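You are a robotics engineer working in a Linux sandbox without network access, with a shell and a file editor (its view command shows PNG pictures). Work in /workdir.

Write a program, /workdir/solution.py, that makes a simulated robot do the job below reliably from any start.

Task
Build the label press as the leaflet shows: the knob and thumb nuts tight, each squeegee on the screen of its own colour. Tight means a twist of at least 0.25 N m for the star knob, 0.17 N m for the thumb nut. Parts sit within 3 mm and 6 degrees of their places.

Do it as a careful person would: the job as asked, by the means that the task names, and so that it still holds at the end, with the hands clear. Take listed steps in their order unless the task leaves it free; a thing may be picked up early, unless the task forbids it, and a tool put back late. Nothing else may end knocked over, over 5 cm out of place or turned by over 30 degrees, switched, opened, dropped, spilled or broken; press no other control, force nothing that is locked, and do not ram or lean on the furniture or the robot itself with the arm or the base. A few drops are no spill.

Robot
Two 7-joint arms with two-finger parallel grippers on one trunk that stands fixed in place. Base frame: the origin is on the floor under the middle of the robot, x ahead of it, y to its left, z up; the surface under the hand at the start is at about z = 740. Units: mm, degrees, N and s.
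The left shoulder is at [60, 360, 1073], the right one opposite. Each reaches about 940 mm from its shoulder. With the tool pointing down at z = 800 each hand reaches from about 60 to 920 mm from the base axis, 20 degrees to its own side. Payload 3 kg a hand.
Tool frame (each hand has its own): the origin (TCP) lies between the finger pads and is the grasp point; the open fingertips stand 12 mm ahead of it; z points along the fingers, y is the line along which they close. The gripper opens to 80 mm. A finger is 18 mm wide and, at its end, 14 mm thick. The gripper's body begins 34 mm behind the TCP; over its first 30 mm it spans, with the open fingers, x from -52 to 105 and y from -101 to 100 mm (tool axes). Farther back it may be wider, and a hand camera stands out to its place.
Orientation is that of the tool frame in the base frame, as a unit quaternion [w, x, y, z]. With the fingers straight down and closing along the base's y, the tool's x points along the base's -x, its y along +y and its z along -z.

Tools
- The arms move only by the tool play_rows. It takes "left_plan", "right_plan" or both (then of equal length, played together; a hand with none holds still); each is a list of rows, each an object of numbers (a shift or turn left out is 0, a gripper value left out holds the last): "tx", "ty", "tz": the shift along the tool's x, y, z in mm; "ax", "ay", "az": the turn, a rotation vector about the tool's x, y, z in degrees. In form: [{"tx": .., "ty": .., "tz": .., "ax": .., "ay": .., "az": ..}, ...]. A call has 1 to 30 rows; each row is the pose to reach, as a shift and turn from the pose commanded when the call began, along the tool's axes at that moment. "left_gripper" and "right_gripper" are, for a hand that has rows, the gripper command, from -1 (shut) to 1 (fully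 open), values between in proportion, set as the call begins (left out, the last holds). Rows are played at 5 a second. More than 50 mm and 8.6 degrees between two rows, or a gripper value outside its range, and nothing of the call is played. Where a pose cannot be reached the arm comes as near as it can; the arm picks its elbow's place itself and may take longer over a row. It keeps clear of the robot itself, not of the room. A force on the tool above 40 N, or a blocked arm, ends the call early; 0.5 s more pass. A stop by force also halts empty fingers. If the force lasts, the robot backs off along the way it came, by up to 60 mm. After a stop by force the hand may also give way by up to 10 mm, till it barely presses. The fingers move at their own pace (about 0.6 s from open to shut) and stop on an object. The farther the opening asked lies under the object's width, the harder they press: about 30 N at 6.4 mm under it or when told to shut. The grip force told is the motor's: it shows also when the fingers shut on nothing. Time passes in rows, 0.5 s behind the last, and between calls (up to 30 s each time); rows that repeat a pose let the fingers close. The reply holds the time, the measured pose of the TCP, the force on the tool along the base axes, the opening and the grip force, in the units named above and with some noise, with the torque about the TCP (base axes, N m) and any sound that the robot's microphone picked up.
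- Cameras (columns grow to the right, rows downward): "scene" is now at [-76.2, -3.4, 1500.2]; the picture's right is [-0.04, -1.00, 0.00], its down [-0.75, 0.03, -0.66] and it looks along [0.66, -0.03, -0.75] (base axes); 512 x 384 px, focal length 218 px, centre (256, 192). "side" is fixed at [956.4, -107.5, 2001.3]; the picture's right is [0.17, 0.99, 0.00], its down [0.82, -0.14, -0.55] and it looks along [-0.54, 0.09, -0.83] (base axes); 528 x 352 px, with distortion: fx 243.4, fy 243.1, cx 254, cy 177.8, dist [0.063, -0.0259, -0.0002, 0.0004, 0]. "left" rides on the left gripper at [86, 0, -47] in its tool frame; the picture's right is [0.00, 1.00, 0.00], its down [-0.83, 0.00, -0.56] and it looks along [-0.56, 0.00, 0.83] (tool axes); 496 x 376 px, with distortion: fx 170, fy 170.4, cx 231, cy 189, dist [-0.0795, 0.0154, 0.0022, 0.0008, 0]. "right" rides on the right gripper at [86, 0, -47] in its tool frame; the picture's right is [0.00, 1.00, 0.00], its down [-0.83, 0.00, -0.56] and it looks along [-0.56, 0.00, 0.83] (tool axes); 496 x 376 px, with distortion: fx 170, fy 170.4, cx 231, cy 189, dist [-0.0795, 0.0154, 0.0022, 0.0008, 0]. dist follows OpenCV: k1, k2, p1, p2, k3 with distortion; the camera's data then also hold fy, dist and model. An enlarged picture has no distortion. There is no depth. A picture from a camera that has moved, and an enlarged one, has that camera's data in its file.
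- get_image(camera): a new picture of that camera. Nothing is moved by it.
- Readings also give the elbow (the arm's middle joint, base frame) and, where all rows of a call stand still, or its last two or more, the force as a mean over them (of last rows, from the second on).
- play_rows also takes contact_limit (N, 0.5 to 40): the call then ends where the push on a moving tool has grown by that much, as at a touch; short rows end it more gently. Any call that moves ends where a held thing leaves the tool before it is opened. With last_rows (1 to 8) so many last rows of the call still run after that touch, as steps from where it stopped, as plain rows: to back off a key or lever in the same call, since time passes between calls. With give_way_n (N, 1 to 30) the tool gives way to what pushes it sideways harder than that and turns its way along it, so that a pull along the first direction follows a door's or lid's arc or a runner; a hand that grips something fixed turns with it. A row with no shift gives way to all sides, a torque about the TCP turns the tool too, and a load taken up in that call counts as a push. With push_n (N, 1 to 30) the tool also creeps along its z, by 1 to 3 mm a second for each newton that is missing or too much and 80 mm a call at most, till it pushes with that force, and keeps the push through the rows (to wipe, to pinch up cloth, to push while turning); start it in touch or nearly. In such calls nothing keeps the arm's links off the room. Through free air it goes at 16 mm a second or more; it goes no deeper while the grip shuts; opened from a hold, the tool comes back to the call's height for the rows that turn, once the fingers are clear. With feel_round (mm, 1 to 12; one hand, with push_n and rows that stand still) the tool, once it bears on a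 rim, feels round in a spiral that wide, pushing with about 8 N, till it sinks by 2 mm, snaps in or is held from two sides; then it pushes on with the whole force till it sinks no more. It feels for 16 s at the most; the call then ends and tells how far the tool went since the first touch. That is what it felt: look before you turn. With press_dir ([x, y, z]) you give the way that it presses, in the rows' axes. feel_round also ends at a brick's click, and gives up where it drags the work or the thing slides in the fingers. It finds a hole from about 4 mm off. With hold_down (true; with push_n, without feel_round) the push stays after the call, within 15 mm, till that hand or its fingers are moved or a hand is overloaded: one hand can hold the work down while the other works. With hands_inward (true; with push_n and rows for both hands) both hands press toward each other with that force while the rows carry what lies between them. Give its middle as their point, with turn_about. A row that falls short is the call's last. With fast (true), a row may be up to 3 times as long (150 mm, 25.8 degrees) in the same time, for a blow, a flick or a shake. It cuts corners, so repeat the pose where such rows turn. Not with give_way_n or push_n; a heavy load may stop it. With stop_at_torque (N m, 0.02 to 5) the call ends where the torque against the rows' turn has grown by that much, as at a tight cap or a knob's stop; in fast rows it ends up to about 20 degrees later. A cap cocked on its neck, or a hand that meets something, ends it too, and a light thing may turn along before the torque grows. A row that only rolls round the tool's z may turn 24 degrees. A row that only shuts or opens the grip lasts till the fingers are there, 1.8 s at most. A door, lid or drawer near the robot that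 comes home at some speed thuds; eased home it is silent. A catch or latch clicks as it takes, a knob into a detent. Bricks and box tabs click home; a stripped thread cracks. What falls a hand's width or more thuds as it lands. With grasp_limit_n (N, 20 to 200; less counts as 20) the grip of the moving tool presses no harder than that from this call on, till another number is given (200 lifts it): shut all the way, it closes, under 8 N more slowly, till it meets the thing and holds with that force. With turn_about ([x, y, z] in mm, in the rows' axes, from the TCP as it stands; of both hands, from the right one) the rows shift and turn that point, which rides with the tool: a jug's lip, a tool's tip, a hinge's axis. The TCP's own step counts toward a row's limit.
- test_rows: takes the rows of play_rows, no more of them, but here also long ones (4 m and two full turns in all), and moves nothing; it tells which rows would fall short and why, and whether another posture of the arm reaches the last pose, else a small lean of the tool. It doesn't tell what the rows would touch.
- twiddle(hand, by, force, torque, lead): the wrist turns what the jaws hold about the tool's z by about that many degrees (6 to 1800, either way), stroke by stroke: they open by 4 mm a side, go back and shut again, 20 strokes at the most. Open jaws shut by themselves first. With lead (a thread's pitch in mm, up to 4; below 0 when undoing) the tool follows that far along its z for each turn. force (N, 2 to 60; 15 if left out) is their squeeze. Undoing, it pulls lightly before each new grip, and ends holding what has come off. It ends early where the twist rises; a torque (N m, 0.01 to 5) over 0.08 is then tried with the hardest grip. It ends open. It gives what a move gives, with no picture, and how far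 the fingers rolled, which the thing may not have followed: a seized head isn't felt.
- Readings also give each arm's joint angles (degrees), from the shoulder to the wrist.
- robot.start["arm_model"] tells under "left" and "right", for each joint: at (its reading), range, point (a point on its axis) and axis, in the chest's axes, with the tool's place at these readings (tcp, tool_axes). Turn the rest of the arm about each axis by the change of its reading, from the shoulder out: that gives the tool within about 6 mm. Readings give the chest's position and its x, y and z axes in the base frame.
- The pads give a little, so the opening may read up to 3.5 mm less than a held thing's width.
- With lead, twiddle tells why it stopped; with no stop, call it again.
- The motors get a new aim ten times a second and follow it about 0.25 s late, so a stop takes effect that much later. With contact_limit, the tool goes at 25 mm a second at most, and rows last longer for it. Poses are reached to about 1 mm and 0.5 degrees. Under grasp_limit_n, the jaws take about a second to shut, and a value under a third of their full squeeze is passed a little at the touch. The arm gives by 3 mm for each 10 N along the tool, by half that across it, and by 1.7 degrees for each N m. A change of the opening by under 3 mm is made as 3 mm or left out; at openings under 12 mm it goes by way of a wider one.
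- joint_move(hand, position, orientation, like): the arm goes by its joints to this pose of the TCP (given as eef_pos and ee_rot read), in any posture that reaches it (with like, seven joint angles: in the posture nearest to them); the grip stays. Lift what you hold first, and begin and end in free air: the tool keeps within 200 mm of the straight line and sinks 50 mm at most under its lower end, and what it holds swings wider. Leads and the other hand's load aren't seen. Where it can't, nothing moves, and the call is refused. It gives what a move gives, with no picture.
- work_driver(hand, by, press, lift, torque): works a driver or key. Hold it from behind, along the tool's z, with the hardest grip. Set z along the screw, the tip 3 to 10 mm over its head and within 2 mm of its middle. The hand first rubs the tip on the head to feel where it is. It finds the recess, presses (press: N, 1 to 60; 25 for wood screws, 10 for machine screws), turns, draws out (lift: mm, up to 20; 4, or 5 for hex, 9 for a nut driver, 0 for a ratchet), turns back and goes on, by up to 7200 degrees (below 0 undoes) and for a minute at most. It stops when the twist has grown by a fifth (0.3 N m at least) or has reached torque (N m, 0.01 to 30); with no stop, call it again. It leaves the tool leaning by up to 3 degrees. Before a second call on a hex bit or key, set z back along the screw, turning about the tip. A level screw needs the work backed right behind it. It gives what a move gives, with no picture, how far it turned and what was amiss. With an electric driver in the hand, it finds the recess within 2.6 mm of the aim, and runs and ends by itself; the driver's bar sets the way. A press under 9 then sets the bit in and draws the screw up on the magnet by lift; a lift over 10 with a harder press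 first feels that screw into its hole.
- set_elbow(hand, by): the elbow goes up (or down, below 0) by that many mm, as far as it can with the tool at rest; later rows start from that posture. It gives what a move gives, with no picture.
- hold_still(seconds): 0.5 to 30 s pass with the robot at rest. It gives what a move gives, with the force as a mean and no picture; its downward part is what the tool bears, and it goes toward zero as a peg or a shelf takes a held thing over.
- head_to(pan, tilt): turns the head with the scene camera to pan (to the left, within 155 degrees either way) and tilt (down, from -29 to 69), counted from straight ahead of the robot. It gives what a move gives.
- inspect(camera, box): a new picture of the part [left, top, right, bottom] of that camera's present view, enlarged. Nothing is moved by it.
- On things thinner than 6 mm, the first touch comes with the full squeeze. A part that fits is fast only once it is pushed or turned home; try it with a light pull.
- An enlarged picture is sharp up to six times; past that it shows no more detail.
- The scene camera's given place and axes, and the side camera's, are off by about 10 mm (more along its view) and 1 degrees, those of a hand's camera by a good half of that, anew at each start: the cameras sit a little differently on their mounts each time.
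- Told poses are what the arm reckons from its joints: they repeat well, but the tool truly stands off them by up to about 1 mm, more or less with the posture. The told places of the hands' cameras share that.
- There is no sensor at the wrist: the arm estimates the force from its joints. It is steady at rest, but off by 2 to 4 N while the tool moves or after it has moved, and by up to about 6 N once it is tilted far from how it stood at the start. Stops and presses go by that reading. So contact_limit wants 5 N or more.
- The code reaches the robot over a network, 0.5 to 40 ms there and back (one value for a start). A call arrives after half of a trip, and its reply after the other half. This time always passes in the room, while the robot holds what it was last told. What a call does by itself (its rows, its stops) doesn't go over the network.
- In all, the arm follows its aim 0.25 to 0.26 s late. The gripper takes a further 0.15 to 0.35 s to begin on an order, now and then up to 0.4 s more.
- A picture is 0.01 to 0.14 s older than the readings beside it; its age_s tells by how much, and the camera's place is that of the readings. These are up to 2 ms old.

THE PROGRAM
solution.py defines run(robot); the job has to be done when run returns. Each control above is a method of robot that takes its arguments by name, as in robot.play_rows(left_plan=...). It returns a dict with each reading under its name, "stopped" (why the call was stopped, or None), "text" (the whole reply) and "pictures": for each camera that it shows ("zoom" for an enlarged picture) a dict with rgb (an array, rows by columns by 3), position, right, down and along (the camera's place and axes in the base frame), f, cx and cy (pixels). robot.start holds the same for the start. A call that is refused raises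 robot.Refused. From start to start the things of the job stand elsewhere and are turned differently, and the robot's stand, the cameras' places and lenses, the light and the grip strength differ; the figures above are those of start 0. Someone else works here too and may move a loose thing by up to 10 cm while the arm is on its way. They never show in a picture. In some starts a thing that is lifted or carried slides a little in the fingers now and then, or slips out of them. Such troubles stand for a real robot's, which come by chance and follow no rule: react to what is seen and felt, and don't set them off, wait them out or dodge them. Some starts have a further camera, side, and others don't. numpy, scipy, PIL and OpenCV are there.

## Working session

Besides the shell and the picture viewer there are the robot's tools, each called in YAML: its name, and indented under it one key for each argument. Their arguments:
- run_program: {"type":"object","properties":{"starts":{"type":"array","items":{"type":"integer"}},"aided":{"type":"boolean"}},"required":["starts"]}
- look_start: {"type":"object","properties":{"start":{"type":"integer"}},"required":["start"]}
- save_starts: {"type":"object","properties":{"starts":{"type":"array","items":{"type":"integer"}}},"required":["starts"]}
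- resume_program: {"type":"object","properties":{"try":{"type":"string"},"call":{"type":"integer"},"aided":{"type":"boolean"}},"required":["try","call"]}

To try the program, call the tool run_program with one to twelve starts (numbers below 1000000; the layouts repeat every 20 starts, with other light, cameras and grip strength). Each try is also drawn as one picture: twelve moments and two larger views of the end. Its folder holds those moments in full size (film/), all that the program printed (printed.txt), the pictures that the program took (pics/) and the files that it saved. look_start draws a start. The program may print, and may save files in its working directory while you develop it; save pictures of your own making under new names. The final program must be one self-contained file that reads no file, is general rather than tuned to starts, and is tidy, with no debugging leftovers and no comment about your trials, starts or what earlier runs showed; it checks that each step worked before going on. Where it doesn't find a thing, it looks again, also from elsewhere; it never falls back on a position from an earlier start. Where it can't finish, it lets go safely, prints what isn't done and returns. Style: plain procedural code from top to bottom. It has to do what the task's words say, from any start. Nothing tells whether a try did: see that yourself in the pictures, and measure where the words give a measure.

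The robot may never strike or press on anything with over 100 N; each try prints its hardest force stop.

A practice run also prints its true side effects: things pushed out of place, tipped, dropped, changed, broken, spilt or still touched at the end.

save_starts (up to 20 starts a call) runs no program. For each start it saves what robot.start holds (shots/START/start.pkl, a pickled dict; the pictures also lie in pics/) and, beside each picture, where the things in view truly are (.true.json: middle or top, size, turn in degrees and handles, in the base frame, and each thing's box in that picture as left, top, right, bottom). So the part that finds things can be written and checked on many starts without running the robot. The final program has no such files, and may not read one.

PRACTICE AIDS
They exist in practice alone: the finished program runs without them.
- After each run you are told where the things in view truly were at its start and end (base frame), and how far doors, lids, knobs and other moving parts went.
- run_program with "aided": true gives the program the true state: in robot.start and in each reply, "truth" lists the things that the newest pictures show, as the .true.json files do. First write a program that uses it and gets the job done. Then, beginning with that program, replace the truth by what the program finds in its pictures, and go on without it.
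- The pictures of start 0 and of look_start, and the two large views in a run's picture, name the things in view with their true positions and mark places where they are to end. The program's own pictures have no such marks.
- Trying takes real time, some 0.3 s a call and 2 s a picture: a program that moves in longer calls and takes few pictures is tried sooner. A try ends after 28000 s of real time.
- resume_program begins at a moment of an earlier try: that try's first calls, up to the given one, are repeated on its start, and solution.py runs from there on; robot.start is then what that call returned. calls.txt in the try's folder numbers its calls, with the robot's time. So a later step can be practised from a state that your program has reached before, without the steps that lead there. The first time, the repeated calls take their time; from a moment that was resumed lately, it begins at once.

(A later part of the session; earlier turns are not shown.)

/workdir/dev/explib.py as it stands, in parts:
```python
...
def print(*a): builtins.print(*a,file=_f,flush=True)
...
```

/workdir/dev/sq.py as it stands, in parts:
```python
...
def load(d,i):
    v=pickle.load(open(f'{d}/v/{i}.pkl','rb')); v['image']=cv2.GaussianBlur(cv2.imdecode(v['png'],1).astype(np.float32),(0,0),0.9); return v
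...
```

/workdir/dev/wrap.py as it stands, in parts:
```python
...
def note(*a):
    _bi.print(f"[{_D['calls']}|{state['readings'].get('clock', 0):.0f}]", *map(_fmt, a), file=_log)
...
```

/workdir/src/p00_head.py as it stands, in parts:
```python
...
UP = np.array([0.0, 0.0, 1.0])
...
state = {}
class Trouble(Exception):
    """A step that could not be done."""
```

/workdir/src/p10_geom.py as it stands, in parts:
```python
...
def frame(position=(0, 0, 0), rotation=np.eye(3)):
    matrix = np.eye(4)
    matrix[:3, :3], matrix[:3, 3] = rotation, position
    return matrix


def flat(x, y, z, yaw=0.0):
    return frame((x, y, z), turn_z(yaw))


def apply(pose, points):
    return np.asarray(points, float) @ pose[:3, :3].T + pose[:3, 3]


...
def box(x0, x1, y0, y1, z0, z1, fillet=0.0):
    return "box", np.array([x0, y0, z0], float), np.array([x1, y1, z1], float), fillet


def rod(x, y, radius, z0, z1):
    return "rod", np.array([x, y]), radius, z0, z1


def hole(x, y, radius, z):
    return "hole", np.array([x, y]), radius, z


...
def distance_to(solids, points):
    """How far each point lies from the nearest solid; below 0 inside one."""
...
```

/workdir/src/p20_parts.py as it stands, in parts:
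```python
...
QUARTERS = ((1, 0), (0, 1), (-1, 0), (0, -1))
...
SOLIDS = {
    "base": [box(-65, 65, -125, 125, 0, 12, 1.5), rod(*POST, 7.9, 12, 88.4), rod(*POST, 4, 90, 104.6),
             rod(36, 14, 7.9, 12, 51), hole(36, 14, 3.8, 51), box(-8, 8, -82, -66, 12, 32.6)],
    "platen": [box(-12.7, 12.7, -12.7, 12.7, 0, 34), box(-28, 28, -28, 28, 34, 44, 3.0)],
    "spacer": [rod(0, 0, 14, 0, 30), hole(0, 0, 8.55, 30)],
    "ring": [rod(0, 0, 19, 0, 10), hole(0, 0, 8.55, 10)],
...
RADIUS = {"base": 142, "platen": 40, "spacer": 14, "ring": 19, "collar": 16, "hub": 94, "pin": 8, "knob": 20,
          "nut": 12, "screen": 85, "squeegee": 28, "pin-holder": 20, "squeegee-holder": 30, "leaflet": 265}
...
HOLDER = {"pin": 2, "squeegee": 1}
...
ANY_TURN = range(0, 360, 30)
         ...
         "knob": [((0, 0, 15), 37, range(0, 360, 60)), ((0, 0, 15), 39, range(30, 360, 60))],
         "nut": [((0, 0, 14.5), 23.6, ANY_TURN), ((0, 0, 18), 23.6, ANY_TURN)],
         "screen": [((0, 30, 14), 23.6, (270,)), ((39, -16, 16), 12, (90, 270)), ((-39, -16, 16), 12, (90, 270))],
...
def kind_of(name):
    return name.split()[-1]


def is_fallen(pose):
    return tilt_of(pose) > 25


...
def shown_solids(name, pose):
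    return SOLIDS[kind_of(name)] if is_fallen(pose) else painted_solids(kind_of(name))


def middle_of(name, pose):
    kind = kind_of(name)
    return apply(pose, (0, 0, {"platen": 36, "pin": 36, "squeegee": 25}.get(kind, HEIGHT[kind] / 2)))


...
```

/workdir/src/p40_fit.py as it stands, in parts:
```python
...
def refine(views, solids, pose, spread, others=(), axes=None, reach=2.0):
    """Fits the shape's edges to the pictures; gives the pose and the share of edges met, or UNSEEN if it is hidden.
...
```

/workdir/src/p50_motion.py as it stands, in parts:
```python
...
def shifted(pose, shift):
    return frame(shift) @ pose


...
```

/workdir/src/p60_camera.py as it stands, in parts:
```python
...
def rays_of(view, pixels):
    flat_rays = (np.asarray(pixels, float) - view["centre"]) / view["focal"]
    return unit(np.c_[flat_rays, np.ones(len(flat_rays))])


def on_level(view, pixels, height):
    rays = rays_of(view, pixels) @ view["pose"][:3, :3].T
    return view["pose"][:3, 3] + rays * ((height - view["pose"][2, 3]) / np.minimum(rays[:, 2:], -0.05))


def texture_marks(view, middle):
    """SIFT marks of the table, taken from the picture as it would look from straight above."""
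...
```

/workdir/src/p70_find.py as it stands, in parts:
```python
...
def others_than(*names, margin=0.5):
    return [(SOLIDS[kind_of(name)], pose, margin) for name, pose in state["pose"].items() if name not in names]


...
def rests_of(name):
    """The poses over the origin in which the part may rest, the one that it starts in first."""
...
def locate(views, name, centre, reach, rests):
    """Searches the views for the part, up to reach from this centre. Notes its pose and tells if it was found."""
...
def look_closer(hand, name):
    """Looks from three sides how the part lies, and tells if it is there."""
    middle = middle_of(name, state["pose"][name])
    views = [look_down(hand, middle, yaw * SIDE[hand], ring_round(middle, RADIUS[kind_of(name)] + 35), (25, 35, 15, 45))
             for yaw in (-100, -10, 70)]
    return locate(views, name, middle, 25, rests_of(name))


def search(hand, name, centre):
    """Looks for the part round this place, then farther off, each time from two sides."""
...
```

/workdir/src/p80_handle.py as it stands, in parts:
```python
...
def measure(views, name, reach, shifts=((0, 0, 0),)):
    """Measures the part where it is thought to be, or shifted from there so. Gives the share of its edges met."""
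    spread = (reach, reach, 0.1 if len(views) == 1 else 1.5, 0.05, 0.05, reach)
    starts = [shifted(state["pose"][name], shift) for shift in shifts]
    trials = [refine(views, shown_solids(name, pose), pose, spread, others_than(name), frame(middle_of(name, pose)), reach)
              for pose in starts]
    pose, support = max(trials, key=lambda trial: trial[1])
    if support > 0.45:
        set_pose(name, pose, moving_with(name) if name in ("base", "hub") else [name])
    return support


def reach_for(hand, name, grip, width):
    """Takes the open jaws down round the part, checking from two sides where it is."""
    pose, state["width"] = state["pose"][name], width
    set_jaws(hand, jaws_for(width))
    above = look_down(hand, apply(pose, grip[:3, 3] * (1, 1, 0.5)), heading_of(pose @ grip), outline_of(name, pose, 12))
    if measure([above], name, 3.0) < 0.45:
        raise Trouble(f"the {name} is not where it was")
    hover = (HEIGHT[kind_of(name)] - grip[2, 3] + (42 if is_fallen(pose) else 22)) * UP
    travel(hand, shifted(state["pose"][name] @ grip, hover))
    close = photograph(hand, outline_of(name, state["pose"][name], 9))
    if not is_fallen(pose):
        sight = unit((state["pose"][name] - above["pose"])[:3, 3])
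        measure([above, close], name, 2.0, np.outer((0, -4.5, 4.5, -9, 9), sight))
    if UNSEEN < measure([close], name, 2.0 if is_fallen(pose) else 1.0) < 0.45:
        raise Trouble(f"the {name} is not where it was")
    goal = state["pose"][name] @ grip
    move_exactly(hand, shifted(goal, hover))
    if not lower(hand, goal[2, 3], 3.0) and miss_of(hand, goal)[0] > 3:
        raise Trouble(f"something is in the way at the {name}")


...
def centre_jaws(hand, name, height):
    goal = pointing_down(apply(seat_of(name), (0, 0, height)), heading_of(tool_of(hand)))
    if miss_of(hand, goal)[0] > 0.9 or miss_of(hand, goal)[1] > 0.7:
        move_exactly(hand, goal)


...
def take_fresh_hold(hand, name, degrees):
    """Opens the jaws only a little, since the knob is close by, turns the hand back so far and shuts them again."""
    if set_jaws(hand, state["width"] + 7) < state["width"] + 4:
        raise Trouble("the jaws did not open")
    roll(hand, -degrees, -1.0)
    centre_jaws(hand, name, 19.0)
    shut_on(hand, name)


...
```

```bash
cd /workdir; cat > dev/sq2.py <<'E'
import pickle,sys,glob,re,numpy as np
from scipy.spatial.transform import Rotation as R
np.set_printoptions(suppress=True,precision=1,linewidth=200)
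for d in sorted(glob.glob(f'/workdir/runs/{sys.argv[1]}_*')):
    log=open(d+'/log.txt').read(); o=[]
    for c in ('red','yellow','black','blue'):
        s=log[log.find(f'== state {c} squeegee')+5:]; e=s.find('== state'); s=s[:e] if e>0 else s
        st=re.findall(r'stopped play_rows.*\[\s*([-\d.]+)\s+([-\d.]+)\s+([-\d.]+)\s*\]\n[^\n]*engaged\? \w+ squeegee ([\d.]+)',s)
        f=re.search(r'FEEL.*<([-\d. ]+) \| ([-\d. ]+)>',s)
        ids=re.findall(r'fit screen \[\d+, (\d+)\]',s)
        v=pickle.load(open(f'{d}/v/{ids[-1]}.pkl','rb')); w=v['state']['width']
        if f and st:
            p=np.array(f[1].split(),float); M=R.from_rotvec(np.array(f[2].split(),float),degrees=True).as_matrix()
            o.append(f"{c[:3]} w{w} {float(st[0][3]):.0f} {((p-np.array(st[0][:3],float))@M)[:2]}")
        else: o.append(f"{c[:3]} w{w} ok")
    print(d[-2:],' | '.join(o))
E
python3 dev/sq2.py 028
```

```text
61 red w14 10 [0.5 0.8] | yel w14 ok | bla w14 ok | blu w54 13 [ 0.6 -0.3]
62 red w14 ok | yel w54 ok | bla w14 8 [-1.3  1.2] | blu w54 12 [0.9 1. ]
63 red w14 ok | yel w54 11 [ 0.7 -0.2] | bla w14 11 [ 0.  -0.6] | blu w54 11 [ 1.3 -0.1]
65 red w14 ok | yel w54 10 [-0.7 -0.6] | bla w14 ok | blu w54 11 [ 0.7 -0.4]
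66 red w14 ok | yel w54 10 [-3.3  1.2] | bla w14 ok | blu w54 10 [ 3.7 -2.3]
68 red w14 8 [-1.9  2.4] | yel w14 ok | bla w14 7 [-2.  -0.5] | blu w54 11 [ 0.8 -1.9]
69 red w14 ok | yel w14 ok | bla w54 12 [2.2 0.8] | blu w54 11 [ 0.5 -0.4]
71 red w14 ok | yel w14 ok | bla w14 10 [ 0.3 -1.8] | blu w54 ok
73 red w14 ok | yel w54 ok | bla w14 ok | blu w54 ok
75 red w14 ok | yel w54 12 [-0.7  3.1] | bla w14 ok | blu w54 ok
78 red w14 ok | yel w14 10 [ 0.5 -0.9] | bla w14 ok | blu w54 11 [ 0.5 -1.1]
79 red w14 ok | yel w54 ok | bla w14 13 [-0.5 -0.2] | blu w14 ok
```

```bash
cd /workdir; python3 - <<'E'
import re
p='src/p80_handle.py'; s=open(p).read()
s=s.replace('''def reach_for(hand, name, grip, width):
''','''def trim_camera(hand, name):
    """Corrects the camera's height on the hand by how far a large part seems to be off the level it rests on."""
    pose = state["pose"][name]
    error = pose[2, 3] - rests_of(name)[0][2, 3]
    if RADIUS[kind_of(name)] >= 40 and abs(error) < 4 and not is_fallen(pose):
        change = np.clip(0.8 * error, -2, 2) * UP
        state["mount"][hand] = shifted(state["mount"][hand], change)
        state["pose"][name] = shifted(pose, -change)


def reach_for(hand, name, grip, width):
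''')
s=s.replace('''        measure([above, close], name, 2.0, np.outer((0, -4.5, 4.5, -9, 9), sight))
''','''        depths = (0,) if kind_of(name) in HOLDER else (0, -4.5, 4.5, -9, 9)
        measure([above, close], name, 2.0, np.outer(depths, sight))
''')
s=s.replace('''        raise Trouble(f"the {name} is not where it was")
    goal = state["pose"][name] @ grip
''','''        raise Trouble(f"the {name} is not where it was")
    trim_camera(hand, name)
    goal = state["pose"][name] @ grip
''')
s=s.replace("centre_jaws(hand, name, 19.0)","centre_jaws(hand, name, 19.6)")
open(p,'w').write(s)
p='src/p20_parts.py'; s=open(p).read()
s=s.replace('"nut": [((0, 0, 14.5), 23.6, ANY_TURN), ((0, 0, 18), 23.6, ANY_TURN)]','"nut": [((0, 0, 15), 23.6, ANY_TURN), ((0, 0, 19), 23.6, ANY_TURN)]')
open(p,'w').write(s)
E
cat src/p*.py > /tmp/all.py; awk 'length>120{print FILENAME":"FNR": "$0}' src/p*.py
python3 - <<'E'
import ast,re
s=open('/tmp/all.py').read(); t=ast.parse(s)
for n in t.body:
    names=[n.name] if isinstance(n,(ast.FunctionDef,ast.ClassDef)) else [x.id for g in getattr(n,'targets',[]) for x in ast.walk(g) if isinstance(x,ast.Name)]
    for k in names:
        if len(re.findall(r'\b'+k+r'\b',s))<2: print('unused',k)
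    if isinstance(n,ast.FunctionDef):
        st={x.id for x in ast.walk(n) if isinstance(x,ast.Name) and isinstance(x.ctx,ast.Store)}|{a.arg for a in n.args.args}
        ld={x.id for x in ast.walk(n) if isinstance(x,ast.Name) and isinstance(x.ctx,ast.Load)}
        if st-ld-{'_'}: print(n.name,st-ld-{'_'})
E
```

```text
src/p20_parts.py:21:            + [solid for x, y in QUARTERS for solid in (rod(34 * x, 34 * y, 3, 7.8, 19.7), rod(64 * x, 64 * y, 3, 7.8, 27.5),
src/p20_parts.py:28:                hole(0, 32, 3.8, 10), hole(0, 62, 3.8, 10), box(-29, 29, -72, -69, 14, 27), box(-29, 29, -63, -60, 14, 27),
src/p40_fit.py:40:             update = np.linalg.solve(weighted @ slopes + np.diag(spread ** -2), weighted @ offsets - change / spread ** 2)
src/p60_camera.py:55:     marks, codes = cv2.SIFT_create(1500, contrastThreshold=0.008, enable_precise_upscale=True).detectAndCompute(grey, mask)
src/p70_find.py:177:         if views and locate(views, name, spot, 170, rests_of(name)) and (name in state["fitted"] or look_closer(hand, name)):
src/p75_plan.py:105:         return min(distance_to(solids, apply(inv(pose), [spot, spot + 55 * UP])).min() for solids, pose, _ in others_than(name))
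src/p80_handle.py:16:     trials = [refine(views, shown_solids(name, pose), pose, spread, others_than(name), frame(middle_of(name, pose)), reach)
src/p80_handle.py:186:     trials = [refine([view], SOLIDS[kind], seat @ flat(0, 0, z, yaw), (0.6, 0.6, 2, 2, 2, 2 * len(yaws)), others_than(name))
unused on_level
unused run
```

```bash
cd /workdir; python3 - <<'E'
import re
def sub(p,a,b):
    s=open(p).read(); assert s.count(a)==1,(p,a); open(p,'w').write(s.replace(a,b))
sub('src/p80_handle.py',"centre_jaws(hand, name, 19.6)","centre_jaws(hand, name, 20.0)")
sub('src/p20_parts.py','''           + [solid for x, y in QUARTERS for solid in (rod(34 * x, 34 * y, 3, 7.8, 19.7), rod(64 * x, 64 * y, 3, 7.8, 27.5),
                                                       hole(36 * (x + y), 36 * (x - y), 3.75, 7.9))],
''','''           + [solid for x, y in QUARTERS
              for solid in (rod(34 * x, 34 * y, 3, 7.8, 19.7), rod(64 * x, 64 * y, 3, 7.8, 27.5),
                            hole(36 * (x + y), 36 * (x - y), 3.75, 7.9))],
''')
sub('src/p20_parts.py','''               hole(0, 32, 3.8, 10), hole(0, 62, 3.8, 10), box(-29, 29, -72, -69, 14, 27), box(-29, 29, -63, -60, 14, 27),
''','''               hole(0, 32, 3.8, 10), hole(0, 62, 3.8, 10),
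               box(-29, 29, -72, -69, 14, 27), box(-29, 29, -63, -60, 14, 27),
''')
sub('src/p40_fit.py','''            update = np.linalg.solve(weighted @ slopes + np.diag(spread ** -2), weighted @ offsets - change / spread ** 2)
''','''            update = np.linalg.solve(weighted @ slopes + np.diag(spread ** -2),
                                     weighted @ offsets - change / spread ** 2)
''')
sub('src/p60_camera.py','''    marks, codes = cv2.SIFT_create(1500, contrastThreshold=0.008, enable_precise_upscale=True).detectAndCompute(grey, mask)
''','''    finder = cv2.SIFT_create(1500, contrastThreshold=0.008, enable_precise_upscale=True)
    marks, codes = finder.detectAndCompute(grey, mask)
''')
sub('src/p60_camera.py','''def on_level(view, pixels, height):
    rays = rays_of(view, pixels) @ view["pose"][:3, :3].T
    return view["pose"][:3, 3] + rays * ((height - view["pose"][2, 3]) / np.minimum(rays[:, 2:], -0.05))


''','')
sub('src/p70_find.py','''        if views and locate(views, name, spot, 170, rests_of(name)) and (name in state["fitted"] or look_closer(hand, name)):
            return
''','''        found = views and locate(views, name, spot, 170, rests_of(name))
        if found and (name in state["fitted"] or look_closer(hand, name)):
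            return
''')
sub('src/p75_plan.py','''        return min(distance_to(solids, apply(inv(pose), [spot, spot + 55 * UP])).min() for solids, pose, _ in others_than(name))
''','''        return min(distance_to(solids, apply(inv(pose), [spot, spot + 55 * UP])).min()
                   for solids, pose, _ in others_than(name))
''')
sub('src/p80_handle.py','''    starts = [shifted(state["pose"][name], shift) for shift in shifts]
    trials = [refine(views, shown_solids(name, pose), pose, spread, others_than(name), frame(middle_of(name, pose)), reach)
''','''    starts, others = [shifted(state["pose"][name], shift) for shift in shifts], others_than(name)
    trials = [refine(views, shown_solids(name, pose), pose, spread, others, frame(middle_of(name, pose)), reach)
''')
sub('src/p80_handle.py','''    trials = [refine([view], SOLIDS[kind], seat @ flat(0, 0, z, yaw), (0.6, 0.6, 2, 2, 2, 2 * len(yaws)), others_than(name))
''','''    spread = (0.6, 0.6, 2, 2, 2, 2 * len(yaws))
    trials = [refine([view], SOLIDS[kind], seat @ flat(0, 0, z, yaw), spread, others_than(name))
''')
E
awk 'length>120{print FILENAME":"FNR": "$0}' src/p*.py
cat > dev/x_trim.py <<'E'
_trim = trim_camera
def trim_camera(hand, name):
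    z = state["pose"][name][2, 3]; _trim(hand, name)
    note("TRIM", hand, name, z, state["pose"][name][2, 3], state["mount"][hand][2, 3])
E
dev/mk.sh "" "" dev/x_trim.py; cp -r src dev/src_030
```

```text
built
```

run_program:
  starts: [69,73,71,75,80,84,87,90,92,94,96,97]
  aided: true

```text
start 69: the program ran to its end; ended at 2033 s after 1131 calls; force stops 0; side effects: none; picture: runs/030_start69/film.png
truly, at the start (base frame, mm): press base middle [593.0, -15.0, 793.0], turned -103.0 degrees; label platen middle [720.0, -437.0, 771.0], turned -94.0 degrees; spacer tube middle [629.0, -441.0, 764.0], turned -94.0 degrees; brass ring middle [560.0, -216.0, 754.0], turned -94.0 degrees; white collar middle [555.0, -285.0, 753.0], turned -94.0 degrees; cross hub middle [683.0, -289.0, 764.0], turned -94.0 degrees; lock pin middle [550.0, -435.0, 774.0], turned -94.0 degrees; black label screen middle [717.0, 415.0, 762.0], turned -92.0 degrees; black label squeegee middle [667.0, 202.0, 769.0], turned -2.0 degrees; red label screen middle [713.0, 297.0, 762.0], turned -92.0 degrees; red label squeegee middle [747.0, 200.0, 769.0], turned -2.0 degrees; yellow label screen middle [551.0, 420.0, 762.0], turned -92.0 degrees; yellow label squeegee middle [507.0, 207.0, 769.0], turned -2.0 degrees; blue label screen middle [547.0, 302.0, 762.0], turned -92.0 degrees; blue label squeegee middle [587.0, 205.0, 769.0], turned -2.0 degrees; star knob middle [545.0, -360.0, 759.0], turned -94.0 degrees
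truly, at the end (base frame, mm): press base middle [527.0, -17.0, 793.0], turned -84.0 degrees; label platen middle [454.0, -24.0, 775.0], turned -84.0 degrees; spacer tube middle [576.0, -12.0, 768.0], turned -58.0 degrees; brass ring middle [576.0, -11.0, 788.0], turned -93.0 degrees; white collar middle [577.0, -12.0, 827.0], turned -58.0 degrees; cross hub middle [576.0, -12.0, 808.0], turned -84.0 degrees; lock pin middle [545.0, -51.0, 796.0], turned -58.0 degrees; black label screen middle [481.0, -22.0, 814.0], turned -84.0 degrees; black label squeegee middle [416.0, -28.0, 835.0], turned -84.0 degrees; red label screen middle [587.0, -107.0, 814.0], turned 6.0 degrees; red label squeegee middle [592.0, -173.0, 835.0], turned 6.0 degrees; yellow label screen middle [671.0, -2.0, 814.0], turned 96.0 degrees; yellow label squeegee middle [736.0, 6.0, 835.0], turned -84.0 degrees; blue label screen middle [566.0, 83.0, 814.0], turned -174.0 degrees; blue label squeegee middle [559.0, 148.0, 835.0], turned 6.0 degrees; star knob middle [576.0, -12.0, 841.0], turned -142.0 degrees
The label press is built.

start 73: the program ran to its end; ended at 1959 s after 1086 calls; force stops 0; side effects: none; picture: runs/030_start73/film.png
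truly, at the start (base frame, mm): press base middle [643.0, 2.0, 793.0], turned -59.0 degrees; label platen middle [741.0, -433.0, 771.0], turned -88.0 degrees; spacer tube middle [652.0, -446.0, 764.0], turned -88.0 degrees; brass ring middle [559.0, -229.0, 754.0], turned -88.0 degrees; white collar middle [561.0, -299.0, 753.0], turned -88.0 degrees; cross hub middle [689.0, -290.0, 764.0], turned -88.0 degrees; lock pin middle [572.0, -449.0, 774.0], turned -88.0 degrees; black label screen middle [695.0, 432.0, 762.0], turned -86.0 degrees; black label squeegee middle [666.0, 215.0, 769.0], turned 4.0 degrees; red label screen middle [703.0, 314.0, 762.0], turned -86.0 degrees; red label squeegee middle [746.0, 221.0, 769.0], turned 4.0 degrees; yellow label screen middle [529.0, 421.0, 762.0], turned -86.0 degrees; yellow label squeegee middle [506.0, 205.0, 769.0], turned 4.0 degrees; blue label screen middle [537.0, 303.0, 762.0], turned -86.0 degrees; blue label squeegee middle [586.0, 210.0, 769.0], turned 4.0 degrees; star knob middle [559.0, -374.0, 759.0], turned -88.0 degrees
truly, at the end (base frame, mm): press base middle [527.0, -5.0, 793.0], turned -77.0 degrees; label platen middle [455.0, -21.0, 775.0], turned -77.0 degrees; brass ring middle [576.0, 6.0, 788.0], turned -76.0 degrees; white collar middle [576.0, 6.0, 827.0], turned -76.0 degrees; cross hub middle [575.0, 5.0, 808.0], turned -77.0 degrees; lock pin middle [548.0, -38.0, 796.0], turned -46.0 degrees; black label screen middle [482.0, -15.0, 814.0], turned -77.0 degrees; black label squeegee middle [418.0, -30.0, 835.0], turned -77.0 degrees; red label screen middle [596.0, -88.0, 814.0], turned 12.0 degrees; red label squeegee middle [611.0, -153.0, 835.0], turned 12.0 degrees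; yellow label screen middle [668.0, 27.0, 814.0], turned 103.0 degrees; yellow label squeegee middle [733.0, 41.0, 835.0], turned 103.0 degrees; blue label screen middle [553.0, 100.0, 814.0], turned -167.0 degrees; blue label squeegee middle [540.0, 164.0, 835.0], turned 13.0 degrees; star knob middle [575.0, 6.0, 841.0], turned -131.0 degrees; thumb nut middle [638.0, 20.0, 819.0], turned -122.0 degrees
The label press is built.

start 71: the program ran to its end; ended at 2045 s after 1145 calls; force stops 0; side effects: none; picture: runs/030_start71/film.png
truly, at the start (base frame, mm): press base middle [646.0, -4.0, 793.0], turned -113.0 degrees; label platen middle [735.0, -392.0, 771.0], turned -83.0 degrees; spacer tube middle [647.0, -413.0, 764.0], turned -83.0 degrees; brass ring middle [536.0, -205.0, 754.0], turned -83.0 degrees; white collar middle [544.0, -274.0, 753.0], turned -83.0 degrees; cross hub middle [671.0, -254.0, 764.0], turned -83.0 degrees; lock pin middle [567.0, -423.0, 774.0], turned -83.0 degrees; black label screen middle [713.0, 405.0, 762.0], turned -97.0 degrees; black label squeegee middle [646.0, 198.0, 769.0], turned -7.0 degrees; red label screen middle [699.0, 288.0, 762.0], turned -97.0 degrees; red label squeegee middle [725.0, 188.0, 769.0], turned -7.0 degrees; yellow label screen middle [548.0, 424.0, 762.0], turned -97.0 degrees; yellow label squeegee middle [487.0, 216.0, 769.0], turned -7.0 degrees; blue label screen middle [535.0, 307.0, 762.0], turned -97.0 degrees; blue label squeegee middle [566.0, 207.0, 769.0], turned -7.0 degrees; star knob middle [548.0, -349.0, 759.0], turned -83.0 degrees
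truly, at the end (base frame, mm): press base middle [527.0, -21.0, 793.0], turned -92.0 degrees; label platen middle [454.0, -18.0, 775.0], turned -92.0 degrees; spacer tube middle [577.0, -21.0, 768.0], turned -55.0 degrees; brass ring middle [578.0, -22.0, 788.0], turned -85.0 degrees; white collar middle [577.0, -22.0, 827.0], turned -86.0 degrees; cross hub middle [577.0, -22.0, 808.0], turned -92.0 degrees; lock pin middle [540.0, -56.0, 796.0], turned -86.0 degrees; black label screen middle [482.0, -17.0, 814.0], turned -93.0 degrees; black label squeegee middle [416.0, -14.0, 835.0], turned -92.0 degrees; red label screen middle [573.0, -117.0, 814.0], turned -2.0 degrees; red label squeegee middle [570.0, -183.0, 835.0], turned -2.0 degrees; yellow label screen middle [673.0, -25.0, 814.0], turned 88.0 degrees; yellow label squeegee middle [738.0, -27.0, 835.0], turned -92.0 degrees; blue label screen middle [582.0, 74.0, 814.0], turned 177.0 degrees; blue label squeegee middle [585.0, 140.0, 835.0], turned -3.0 degrees; star knob middle [577.0, -22.0, 841.0], turned -80.0 degrees
The label press is built.

start 75: the program ran to its end; ended at 1876 s after 1050 calls; force stops 0; side effects: none; picture: runs/030_start75/film.png
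truly, at the start (base frame, mm): press base middle [602.0, 25.0, 793.0], turned -65.0 degrees; label platen middle [732.0, -418.0, 771.0], turned -86.0 degrees; spacer tube middle [643.0, -435.0, 764.0], turned -86.0 degrees; brass ring middle [542.0, -222.0, 754.0], turned -86.0 degrees; white collar middle [547.0, -291.0, 753.0], turned -86.0 degrees; cross hub middle [674.0, -277.0, 764.0], turned -86.0 degrees; lock pin middle [563.0, -441.0, 774.0], turned -86.0 degrees; black label screen middle [698.0, 426.0, 762.0], turned -95.0 degrees; black label squeegee middle [636.0, 217.0, 769.0], turned -5.0 degrees; red label screen middle [687.0, 309.0, 762.0], turned -95.0 degrees; red label squeegee middle [716.0, 210.0, 769.0], turned -5.0 degrees; yellow label screen middle [532.0, 441.0, 762.0], turned -95.0 degrees; yellow label squeegee middle [477.0, 231.0, 769.0], turned -5.0 degrees; blue label screen middle [522.0, 323.0, 762.0], turned -95.0 degrees; blue label squeegee middle [556.0, 224.0, 769.0], turned -5.0 degrees; star knob middle [547.0, -367.0, 759.0], turned -86.0 degrees
truly, at the end (base frame, mm): press base middle [527.0, -2.0, 793.0], turned -74.0 degrees; label platen middle [457.0, -23.0, 775.0], turned -73.0 degrees; spacer tube middle [575.0, 12.0, 768.0], turned -37.0 degrees; brass ring middle [575.0, 12.0, 788.0], turned -71.0 degrees; white collar middle [575.0, 12.0, 827.0], turned -70.0 degrees; cross hub middle [575.0, 12.0, 808.0], turned -74.0 degrees; lock pin middle [551.0, -33.0, 796.0], turned -39.0 degrees; black label screen middle [483.0, -15.0, 814.0], turned -74.0 degrees; black label squeegee middle [421.0, -34.0, 835.0], turned -74.0 degrees; red label screen middle [602.0, -79.0, 814.0], turned 16.0 degrees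; red label squeegee middle [621.0, -143.0, 835.0], turned 16.0 degrees; yellow label screen middle [667.0, 39.0, 814.0], turned 106.0 degrees; yellow label squeegee middle [730.0, 56.0, 835.0], turned -74.0 degrees; blue label screen middle [548.0, 104.0, 814.0], turned -164.0 degrees; blue label squeegee middle [530.0, 167.0, 835.0], turned 17.0 degrees; star knob middle [575.0, 12.0, 841.0], turned -131.0 degrees
The label press is built.

start 80: the program ran to its end; ended at 1839 s after 1015 calls; force stops 0; side effects: none; picture: runs/030_start80/film.png
truly, at the start (base frame, mm): press base middle [660.0, -7.0, 793.0], turned -72.0 degrees; label platen middle [737.0, -408.0, 771.0], turned -85.0 degrees; spacer tube middle [648.0, -425.0, 764.0], turned -85.0 degrees; brass ring middle [544.0, -213.0, 754.0], turned -85.0 degrees; white collar middle [550.0, -283.0, 753.0], turned -85.0 degrees; cross hub middle [677.0, -267.0, 764.0], turned -85.0 degrees; lock pin middle [568.0, -432.0, 774.0], turned -85.0 degrees; black label screen middle [693.0, 423.0, 762.0], turned -84.0 degrees; black label squeegee middle [674.0, 206.0, 769.0], turned 6.0 degrees; red label screen middle [706.0, 306.0, 762.0], turned -84.0 degrees; red label squeegee middle [753.0, 215.0, 769.0], turned 6.0 degrees; yellow label screen middle [528.0, 405.0, 762.0], turned -84.0 degrees; yellow label squeegee middle [515.0, 188.0, 769.0], turned 6.0 degrees; blue label screen middle [541.0, 288.0, 762.0], turned -84.0 degrees; blue label squeegee middle [594.0, 197.0, 769.0], turned 6.0 degrees; star knob middle [552.0, -358.0, 759.0], turned -85.0 degrees
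truly, at the end (base frame, mm): press base middle [526.0, -24.0, 793.0], turned -81.0 degrees; label platen middle [453.0, -35.0, 775.0], turned -81.0 degrees; spacer tube middle [575.0, -16.0, 768.0], turned -42.0 degrees; brass ring middle [575.0, -17.0, 788.0], turned -77.0 degrees; white collar middle [576.0, -17.0, 827.0], turned -77.0 degrees; cross hub middle [576.0, -17.0, 808.0], turned -82.0 degrees; lock pin middle [545.0, -58.0, 796.0], turned -77.0 degrees; black label screen middle [481.0, -31.0, 814.0], turned -82.0 degrees; black label squeegee middle [416.0, -41.0, 835.0], turned -83.0 degrees; red label screen middle [589.0, -112.0, 814.0], turned 8.0 degrees; red label squeegee middle [598.0, -177.0, 835.0], turned 8.0 degrees; yellow label screen middle [671.0, -4.0, 814.0], turned 98.0 degrees; yellow label squeegee middle [736.0, 5.0, 835.0], turned 98.0 degrees; blue label screen middle [563.0, 78.0, 814.0], turned -172.0 degrees; blue label squeegee middle [553.0, 143.0, 835.0], turned 8.0 degrees; star knob middle [575.0, -17.0, 841.0], turned -135.0 degrees
The label press is built.

start 84: the program ran to its end; ended at 2226 s after 1268 calls; force stops 0; side effects: none; picture: runs/030_start84/film.png
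truly, at the start (base frame, mm): press base middle [633.0, -28.0, 793.0], turned -110.0 degrees; label platen middle [717.0, -451.0, 771.0], turned -94.0 degrees; spacer tube middle [626.0, -455.0, 764.0], turned -94.0 degrees; brass ring middle [556.0, -230.0, 754.0], turned -94.0 degrees; white collar middle [551.0, -300.0, 753.0], turned -94.0 degrees; cross hub middle [679.0, -303.0, 764.0], turned -94.0 degrees; lock pin middle [547.0, -450.0, 774.0], turned -94.0 degrees; black label screen middle [696.0, 450.0, 762.0], turned -88.0 degrees; black label squeegee middle [662.0, 234.0, 769.0], turned 2.0 degrees; red label screen middle [701.0, 332.0, 762.0], turned -88.0 degrees; red label squeegee middle [742.0, 237.0, 769.0], turned 2.0 degrees; yellow label screen middle [530.0, 443.0, 762.0], turned -88.0 degrees; yellow label squeegee middle [502.0, 228.0, 769.0], turned 2.0 degrees; blue label screen middle [535.0, 325.0, 762.0], turned -88.0 degrees; blue label squeegee middle [582.0, 231.0, 769.0], turned 2.0 degrees; star knob middle [542.0, -374.0, 759.0], turned -94.0 degrees
truly, at the end (base frame, mm): press base middle [529.0, 3.0, 793.0], turned -90.0 degrees; label platen middle [455.0, 3.0, 775.0], turned -90.0 degrees; spacer tube middle [579.0, 3.0, 768.0], turned -64.0 degrees; brass ring middle [579.0, 2.0, 788.0], turned -67.0 degrees; white collar middle [579.0, 3.0, 827.0], turned -64.0 degrees; cross hub middle [579.0, 3.0, 808.0], turned -91.0 degrees; lock pin middle [543.0, -32.0, 796.0], turned -64.0 degrees; black label screen middle [482.0, 4.0, 814.0], turned -91.0 degrees; black label squeegee middle [416.0, 6.0, 835.0], turned -91.0 degrees; red label screen middle [578.0, -93.0, 814.0], turned -1.0 degrees; red label squeegee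 middle [577.0, -159.0, 835.0], turned 0.0 degrees; yellow label screen middle [674.0, 2.0, 814.0], turned 89.0 degrees; yellow label squeegee middle [740.0, 1.0, 835.0], turned -91.0 degrees; blue label screen middle [579.0, 98.0, 814.0], turned 180.0 degrees; blue label squeegee middle [580.0, 164.0, 835.0], turned 0.0 degrees; star knob middle [579.0, 3.0, 841.0], turned -85.0 degrees
The label press is built.

start 87: the program ran to its end; ended at 2045 s after 1176 calls; force stops 0; side effects: none; picture: runs/030_start87/film.png
truly, at the start (base frame, mm): press base middle [663.0, 3.0, 793.0], turned -74.0 degrees; label platen middle [737.0, -408.0, 771.0], turned -88.0 degrees; spacer tube middle [648.0, -422.0, 764.0], turned -88.0 degrees; brass ring middle [554.0, -205.0, 754.0], turned -88.0 degrees; white collar middle [557.0, -275.0, 753.0], turned -88.0 degrees; cross hub middle [685.0, -265.0, 764.0], turned -88.0 degrees; lock pin middle [568.0, -425.0, 774.0], turned -88.0 degrees; black label screen middle [703.0, 429.0, 762.0], turned -92.0 degrees; black label squeegee middle [651.0, 217.0, 769.0], turned -2.0 degrees; red label screen middle [698.0, 311.0, 762.0], turned -92.0 degrees; red label squeegee middle [731.0, 213.0, 769.0], turned -2.0 degrees; yellow label screen middle [538.0, 436.0, 762.0], turned -92.0 degrees; yellow label squeegee middle [492.0, 223.0, 769.0], turned -2.0 degrees; blue label screen middle [533.0, 318.0, 762.0], turned -92.0 degrees; blue label squeegee middle [572.0, 220.0, 769.0], turned -2.0 degrees; star knob middle [555.0, -350.0, 759.0], turned -88.0 degrees
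truly, at the end (base frame, mm): press base middle [526.0, -3.0, 793.0], turned -84.0 degrees; label platen middle [453.0, -11.0, 775.0], turned -84.0 degrees; spacer tube middle [576.0, 3.0, 768.0], turned -49.0 degrees; brass ring middle [576.0, 2.0, 788.0], turned -82.0 degrees; white collar middle [577.0, 3.0, 827.0], turned -50.0 degrees; cross hub middle [576.0, 3.0, 808.0], turned -84.0 degrees; lock pin middle [545.0, -36.0, 796.0], turned -53.0 degrees; black label screen middle [482.0, -7.0, 814.0], turned -84.0 degrees; black label squeegee middle [416.0, -13.0, 835.0], turned -84.0 degrees; red label screen middle [586.0, -92.0, 814.0], turned 6.0 degrees; red label squeegee middle [594.0, -158.0, 835.0], turned 6.0 degrees; yellow label screen middle [671.0, 13.0, 814.0], turned 96.0 degrees; yellow label squeegee middle [737.0, 20.0, 835.0], turned -84.0 degrees; blue label screen middle [566.0, 98.0, 814.0], turned -174.0 degrees; blue label squeegee middle [559.0, 163.0, 835.0], turned 6.0 degrees; star knob middle [576.0, 3.0, 841.0], turned -141.0 degrees
The label press is built.

start 90: the program ran to its end; ended at 1830 s after 1031 calls; force stops 0; side effects: none; picture: runs/030_start90/film.png
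truly, at the start (base frame, mm): press base middle [583.0, 9.0, 793.0], turned -84.0 degrees; label platen middle [716.0, -443.0, 771.0], turned -96.0 degrees; spacer tube middle [625.0, -443.0, 764.0], turned -96.0 degrees; brass ring middle [564.0, -216.0, 754.0], turned -96.0 degrees; white collar middle [556.0, -285.0, 753.0], turned -96.0 degrees; cross hub middle [684.0, -294.0, 764.0], turned -96.0 degrees; lock pin middle [546.0, -435.0, 774.0], turned -96.0 degrees; black label screen middle [682.0, 420.0, 762.0], turned -87.0 degrees; black label squeegee middle [652.0, 204.0, 769.0], turned 3.0 degrees; red label screen middle [689.0, 302.0, 762.0], turned -87.0 degrees; red label squeegee middle [732.0, 209.0, 769.0], turned 3.0 degrees; yellow label screen middle [516.0, 410.0, 762.0], turned -87.0 degrees; yellow label squeegee middle [492.0, 194.0, 769.0], turned 3.0 degrees; blue label screen middle [524.0, 292.0, 762.0], turned -87.0 degrees; blue label squeegee middle [572.0, 199.0, 769.0], turned 3.0 degrees; star knob middle [544.0, -359.0, 759.0], turned -96.0 degrees
truly, at the end (base frame, mm): press base middle [530.0, -19.0, 793.0], turned -76.0 degrees; label platen middle [458.0, -36.0, 775.0], turned -76.0 degrees; spacer tube middle [578.0, -7.0, 768.0], turned -52.0 degrees; brass ring middle [578.0, -6.0, 788.0], turned -82.0 degrees; white collar middle [579.0, -6.0, 827.0], turned -48.0 degrees; cross hub middle [578.0, -7.0, 808.0], turned -78.0 degrees; lock pin middle [551.0, -50.0, 796.0], turned -45.0 degrees; black label screen middle [485.0, -27.0, 814.0], turned -77.0 degrees; black label squeegee middle [420.0, -42.0, 835.0], turned -77.0 degrees; red label screen middle [598.0, -100.0, 814.0], turned 12.0 degrees; red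 label squeegee middle [612.0, -165.0, 835.0], turned 12.0 degrees; yellow label screen middle [672.0, 13.0, 814.0], turned 102.0 degrees; yellow label squeegee middle [737.0, 27.0, 835.0], turned 102.0 degrees; blue label screen middle [557.0, 87.0, 814.0], turned -167.0 degrees; blue label squeegee middle [543.0, 152.0, 835.0], turned 13.0 degrees; star knob middle [578.0, -6.0, 841.0], turned -132.0 degrees
The label press is built.

start 92: the program ran to its end; ended at 2151 s after 1243 calls; force stops 0; side effects: none; picture: runs/030_start92/film.png
truly, at the start (base frame, mm): press base middle [652.0, -13.0, 793.0], turned -91.0 degrees; label platen middle [709.0, -449.0, 771.0], turned -90.0 degrees; spacer tube middle [619.0, -459.0, 764.0], turned -90.0 degrees; brass ring middle [534.0, -239.0, 754.0], turned -90.0 degrees; white collar middle [534.0, -309.0, 753.0], turned -90.0 degrees; cross hub middle [662.0, -304.0, 764.0], turned -90.0 degrees; lock pin middle [539.0, -459.0, 774.0], turned -90.0 degrees; black label screen middle [707.0, 426.0, 762.0], turned -89.0 degrees; black label squeegee middle [669.0, 211.0, 769.0], turned 1.0 degrees; red label screen middle [710.0, 308.0, 762.0], turned -89.0 degrees; red label squeegee middle [749.0, 213.0, 769.0], turned 1.0 degrees; yellow label screen middle [541.0, 422.0, 762.0], turned -89.0 degrees; yellow label squeegee middle [509.0, 207.0, 769.0], turned 1.0 degrees; blue label screen middle [544.0, 304.0, 762.0], turned -89.0 degrees; blue label squeegee middle [589.0, 209.0, 769.0], turned 1.0 degrees; star knob middle [529.0, -384.0, 759.0], turned -90.0 degrees
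truly, at the end (base frame, mm): press base middle [528.0, -9.0, 793.0], turned -83.0 degrees; label platen middle [455.0, -18.0, 775.0], turned -83.0 degrees; spacer tube middle [577.0, -3.0, 768.0], turned 57.0 degrees; brass ring middle [577.0, -3.0, 788.0], turned -85.0 degrees; white collar middle [578.0, -3.0, 827.0], turned -54.0 degrees; cross hub middle [578.0, -3.0, 808.0], turned -84.0 degrees; lock pin middle [546.0, -42.0, 796.0], turned -82.0 degrees; black label screen middle [483.0, -12.0, 814.0], turned -84.0 degrees; black label squeegee middle [417.0, -18.0, 835.0], turned -84.0 degrees; red label screen middle [588.0, -99.0, 814.0], turned 6.0 degrees; red label squeegee middle [594.0, -165.0, 835.0], turned 6.0 degrees; yellow label screen middle [672.0, 7.0, 814.0], turned 96.0 degrees; yellow label squeegee middle [738.0, 14.0, 835.0], turned -84.0 degrees; blue label screen middle [568.0, 92.0, 814.0], turned -174.0 degrees; blue label squeegee middle [561.0, 157.0, 835.0], turned 6.0 degrees; star knob middle [578.0, -3.0, 841.0], turned -145.0 degrees
The label press is built.

start 94: the program ran to its end; ended at 2039 s after 1146 calls; force stops 0; side effects: none; picture: runs/030_start94/film.png
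truly, at the start (base frame, mm): press base middle [612.0, 17.0, 793.0], turned -58.0 degrees; label platen middle [730.0, -406.0, 771.0], turned -88.0 degrees; spacer tube middle [641.0, -419.0, 764.0], turned -88.0 degrees; brass ring middle [550.0, -201.0, 754.0], turned -88.0 degrees; white collar middle [552.0, -271.0, 753.0], turned -88.0 degrees; cross hub middle [680.0, -262.0, 764.0], turned -88.0 degrees; lock pin middle [561.0, -421.0, 774.0], turned -88.0 degrees; black label screen middle [700.0, 420.0, 762.0], turned -89.0 degrees; black label squeegee middle [660.0, 206.0, 769.0], turned 1.0 degrees; red label screen middle [702.0, 302.0, 762.0], turned -89.0 degrees; red label squeegee middle [740.0, 207.0, 769.0], turned 1.0 degrees; yellow label screen middle [534.0, 418.0, 762.0], turned -89.0 degrees; yellow label squeegee middle [500.0, 203.0, 769.0], turned 1.0 degrees; blue label screen middle [536.0, 300.0, 762.0], turned -89.0 degrees; blue label squeegee middle [580.0, 204.0, 769.0], turned 1.0 degrees; star knob middle [549.0, -346.0, 759.0], turned -88.0 degrees
truly, at the end (base frame, mm): press base middle [527.0, -10.0, 793.0], turned -73.0 degrees; label platen middle [457.0, -32.0, 775.0], turned -73.0 degrees; spacer tube middle [575.0, 5.0, 768.0], turned -42.0 degrees; brass ring middle [575.0, 4.0, 788.0], turned -73.0 degrees; white collar middle [575.0, 5.0, 827.0], turned -31.0 degrees; cross hub middle [574.0, 5.0, 808.0], turned -73.0 degrees; lock pin middle [551.0, -40.0, 796.0], turned -67.0 degrees; black label screen middle [483.0, -23.0, 814.0], turned -73.0 degrees; black label squeegee middle [419.0, -42.0, 835.0], turned -73.0 degrees; red label screen middle [602.0, -87.0, 814.0], turned 17.0 degrees; red label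 squeegee middle [622.0, -150.0, 835.0], turned 17.0 degrees; yellow label screen middle [666.0, 32.0, 814.0], turned 107.0 degrees; yellow label squeegee middle [729.0, 50.0, 835.0], turned 107.0 degrees; blue label screen middle [547.0, 96.0, 814.0], turned -163.0 degrees; blue label squeegee middle [528.0, 159.0, 835.0], turned 17.0 degrees; star knob middle [575.0, 5.0, 841.0], turned -133.0 degrees
The label press is built.

start 96: the program ran to its end; ended at 2069 s after 1155 calls; force stops 0; side effects: none; picture: runs/030_start96/film.png
truly, at the start (base frame, mm): press base middle [652.0, -45.0, 793.0], turned -67.0 degrees; label platen middle [728.0, -443.0, 771.0], turned -93.0 degrees; spacer tube middle [637.0, -448.0, 764.0], turned -93.0 degrees; brass ring middle [565.0, -223.0, 754.0], turned -93.0 degrees; white collar middle [561.0, -293.0, 753.0], turned -93.0 degrees; cross hub middle [689.0, -295.0, 764.0], turned -93.0 degrees; lock pin middle [558.0, -443.0, 774.0], turned -93.0 degrees; black label screen middle [681.0, 438.0, 762.0], turned -82.0 degrees; black label squeegee middle [669.0, 220.0, 769.0], turned 8.0 degrees; red label screen middle [698.0, 321.0, 762.0], turned -82.0 degrees; red label squeegee middle [748.0, 231.0, 769.0], turned 8.0 degrees; yellow label screen middle [517.0, 414.0, 762.0], turned -82.0 degrees; yellow label squeegee middle [510.0, 197.0, 769.0], turned 8.0 degrees; blue label screen middle [533.0, 297.0, 762.0], turned -82.0 degrees; blue label squeegee middle [589.0, 208.0, 769.0], turned 8.0 degrees; star knob middle [552.0, -368.0, 759.0], turned -93.0 degrees
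truly, at the end (base frame, mm): press base middle [530.0, -19.0, 793.0], turned -82.0 degrees; label platen middle [457.0, -28.0, 775.0], turned -82.0 degrees; spacer tube middle [580.0, -12.0, 768.0], turned -55.0 degrees; brass ring middle [580.0, -12.0, 788.0], turned -91.0 degrees; white collar middle [580.0, -11.0, 827.0], turned -55.0 degrees; cross hub middle [580.0, -12.0, 808.0], turned -83.0 degrees; lock pin middle [549.0, -52.0, 796.0], turned -55.0 degrees; black label screen middle [484.0, -23.0, 814.0], turned -84.0 degrees; black label squeegee middle [418.0, -29.0, 835.0], turned -84.0 degrees; red label screen middle [592.0, -107.0, 814.0], turned 7.0 degrees; red label squeegee middle [599.0, -173.0, 835.0], turned 7.0 degrees; yellow label screen middle [675.0, 1.0, 814.0], turned 97.0 degrees; yellow label squeegee middle [740.0, 9.0, 835.0], turned 97.0 degrees; blue label screen middle [568.0, 84.0, 814.0], turned -172.0 degrees; blue label squeegee middle [559.0, 149.0, 835.0], turned 8.0 degrees; star knob middle [580.0, -12.0, 841.0], turned -141.0 degrees
The label press is built.

start 97: the program ran to its end; ended at 2039 s after 1149 calls; force stops 0; side effects: none; picture: runs/030_start97/film.png
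truly, at the start (base frame, mm): press base middle [593.0, 23.0, 793.0], turned -91.0 degrees; label platen middle [738.0, -435.0, 771.0], turned -83.0 degrees; spacer tube middle [650.0, -456.0, 764.0], turned -83.0 degrees; brass ring middle [541.0, -247.0, 754.0], turned -83.0 degrees; white collar middle [549.0, -316.0, 753.0], turned -83.0 degrees; cross hub middle [675.0, -297.0, 764.0], turned -83.0 degrees; lock pin middle [571.0, -465.0, 774.0], turned -83.0 degrees; black label screen middle [684.0, 440.0, 762.0], turned -88.0 degrees; black label squeegee middle [650.0, 224.0, 769.0], turned 2.0 degrees; red label screen middle [689.0, 322.0, 762.0], turned -88.0 degrees; red label squeegee middle [730.0, 227.0, 769.0], turned 2.0 degrees; yellow label screen middle [519.0, 433.0, 762.0], turned -88.0 degrees; yellow label squeegee middle [490.0, 217.0, 769.0], turned 2.0 degrees; blue label screen middle [523.0, 315.0, 762.0], turned -88.0 degrees; blue label squeegee middle [570.0, 221.0, 769.0], turned 2.0 degrees; star knob middle [552.0, -391.0, 759.0], turned -83.0 degrees
truly, at the end (base frame, mm): press base middle [531.0, -4.0, 793.0], turned -80.0 degrees; label platen middle [459.0, -16.0, 775.0], turned 100.0 degrees; spacer tube middle [580.0, 4.0, 768.0], turned -44.0 degrees; brass ring middle [581.0, 3.0, 788.0], turned -74.0 degrees; white collar middle [580.0, 5.0, 827.0], turned -74.0 degrees; cross hub middle [581.0, 5.0, 808.0], turned -80.0 degrees; lock pin middle [551.0, -36.0, 796.0], turned -44.0 degrees; black label screen middle [487.0, -12.0, 814.0], turned -81.0 degrees; black label squeegee middle [422.0, -22.0, 835.0], turned -81.0 degrees; red label screen middle [597.0, -90.0, 814.0], turned 10.0 degrees; red label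 squeegee middle [609.0, -155.0, 835.0], turned 10.0 degrees; yellow label screen middle [676.0, 20.0, 814.0], turned 99.0 degrees; yellow label squeegee middle [741.0, 30.0, 835.0], turned -81.0 degrees; blue label screen middle [565.0, 99.0, 814.0], turned -170.0 degrees; blue label squeegee middle [554.0, 163.0, 835.0], turned 10.0 degrees; star knob middle [580.0, 4.0, 841.0], turned -127.0 degrees
The label press is built.
```

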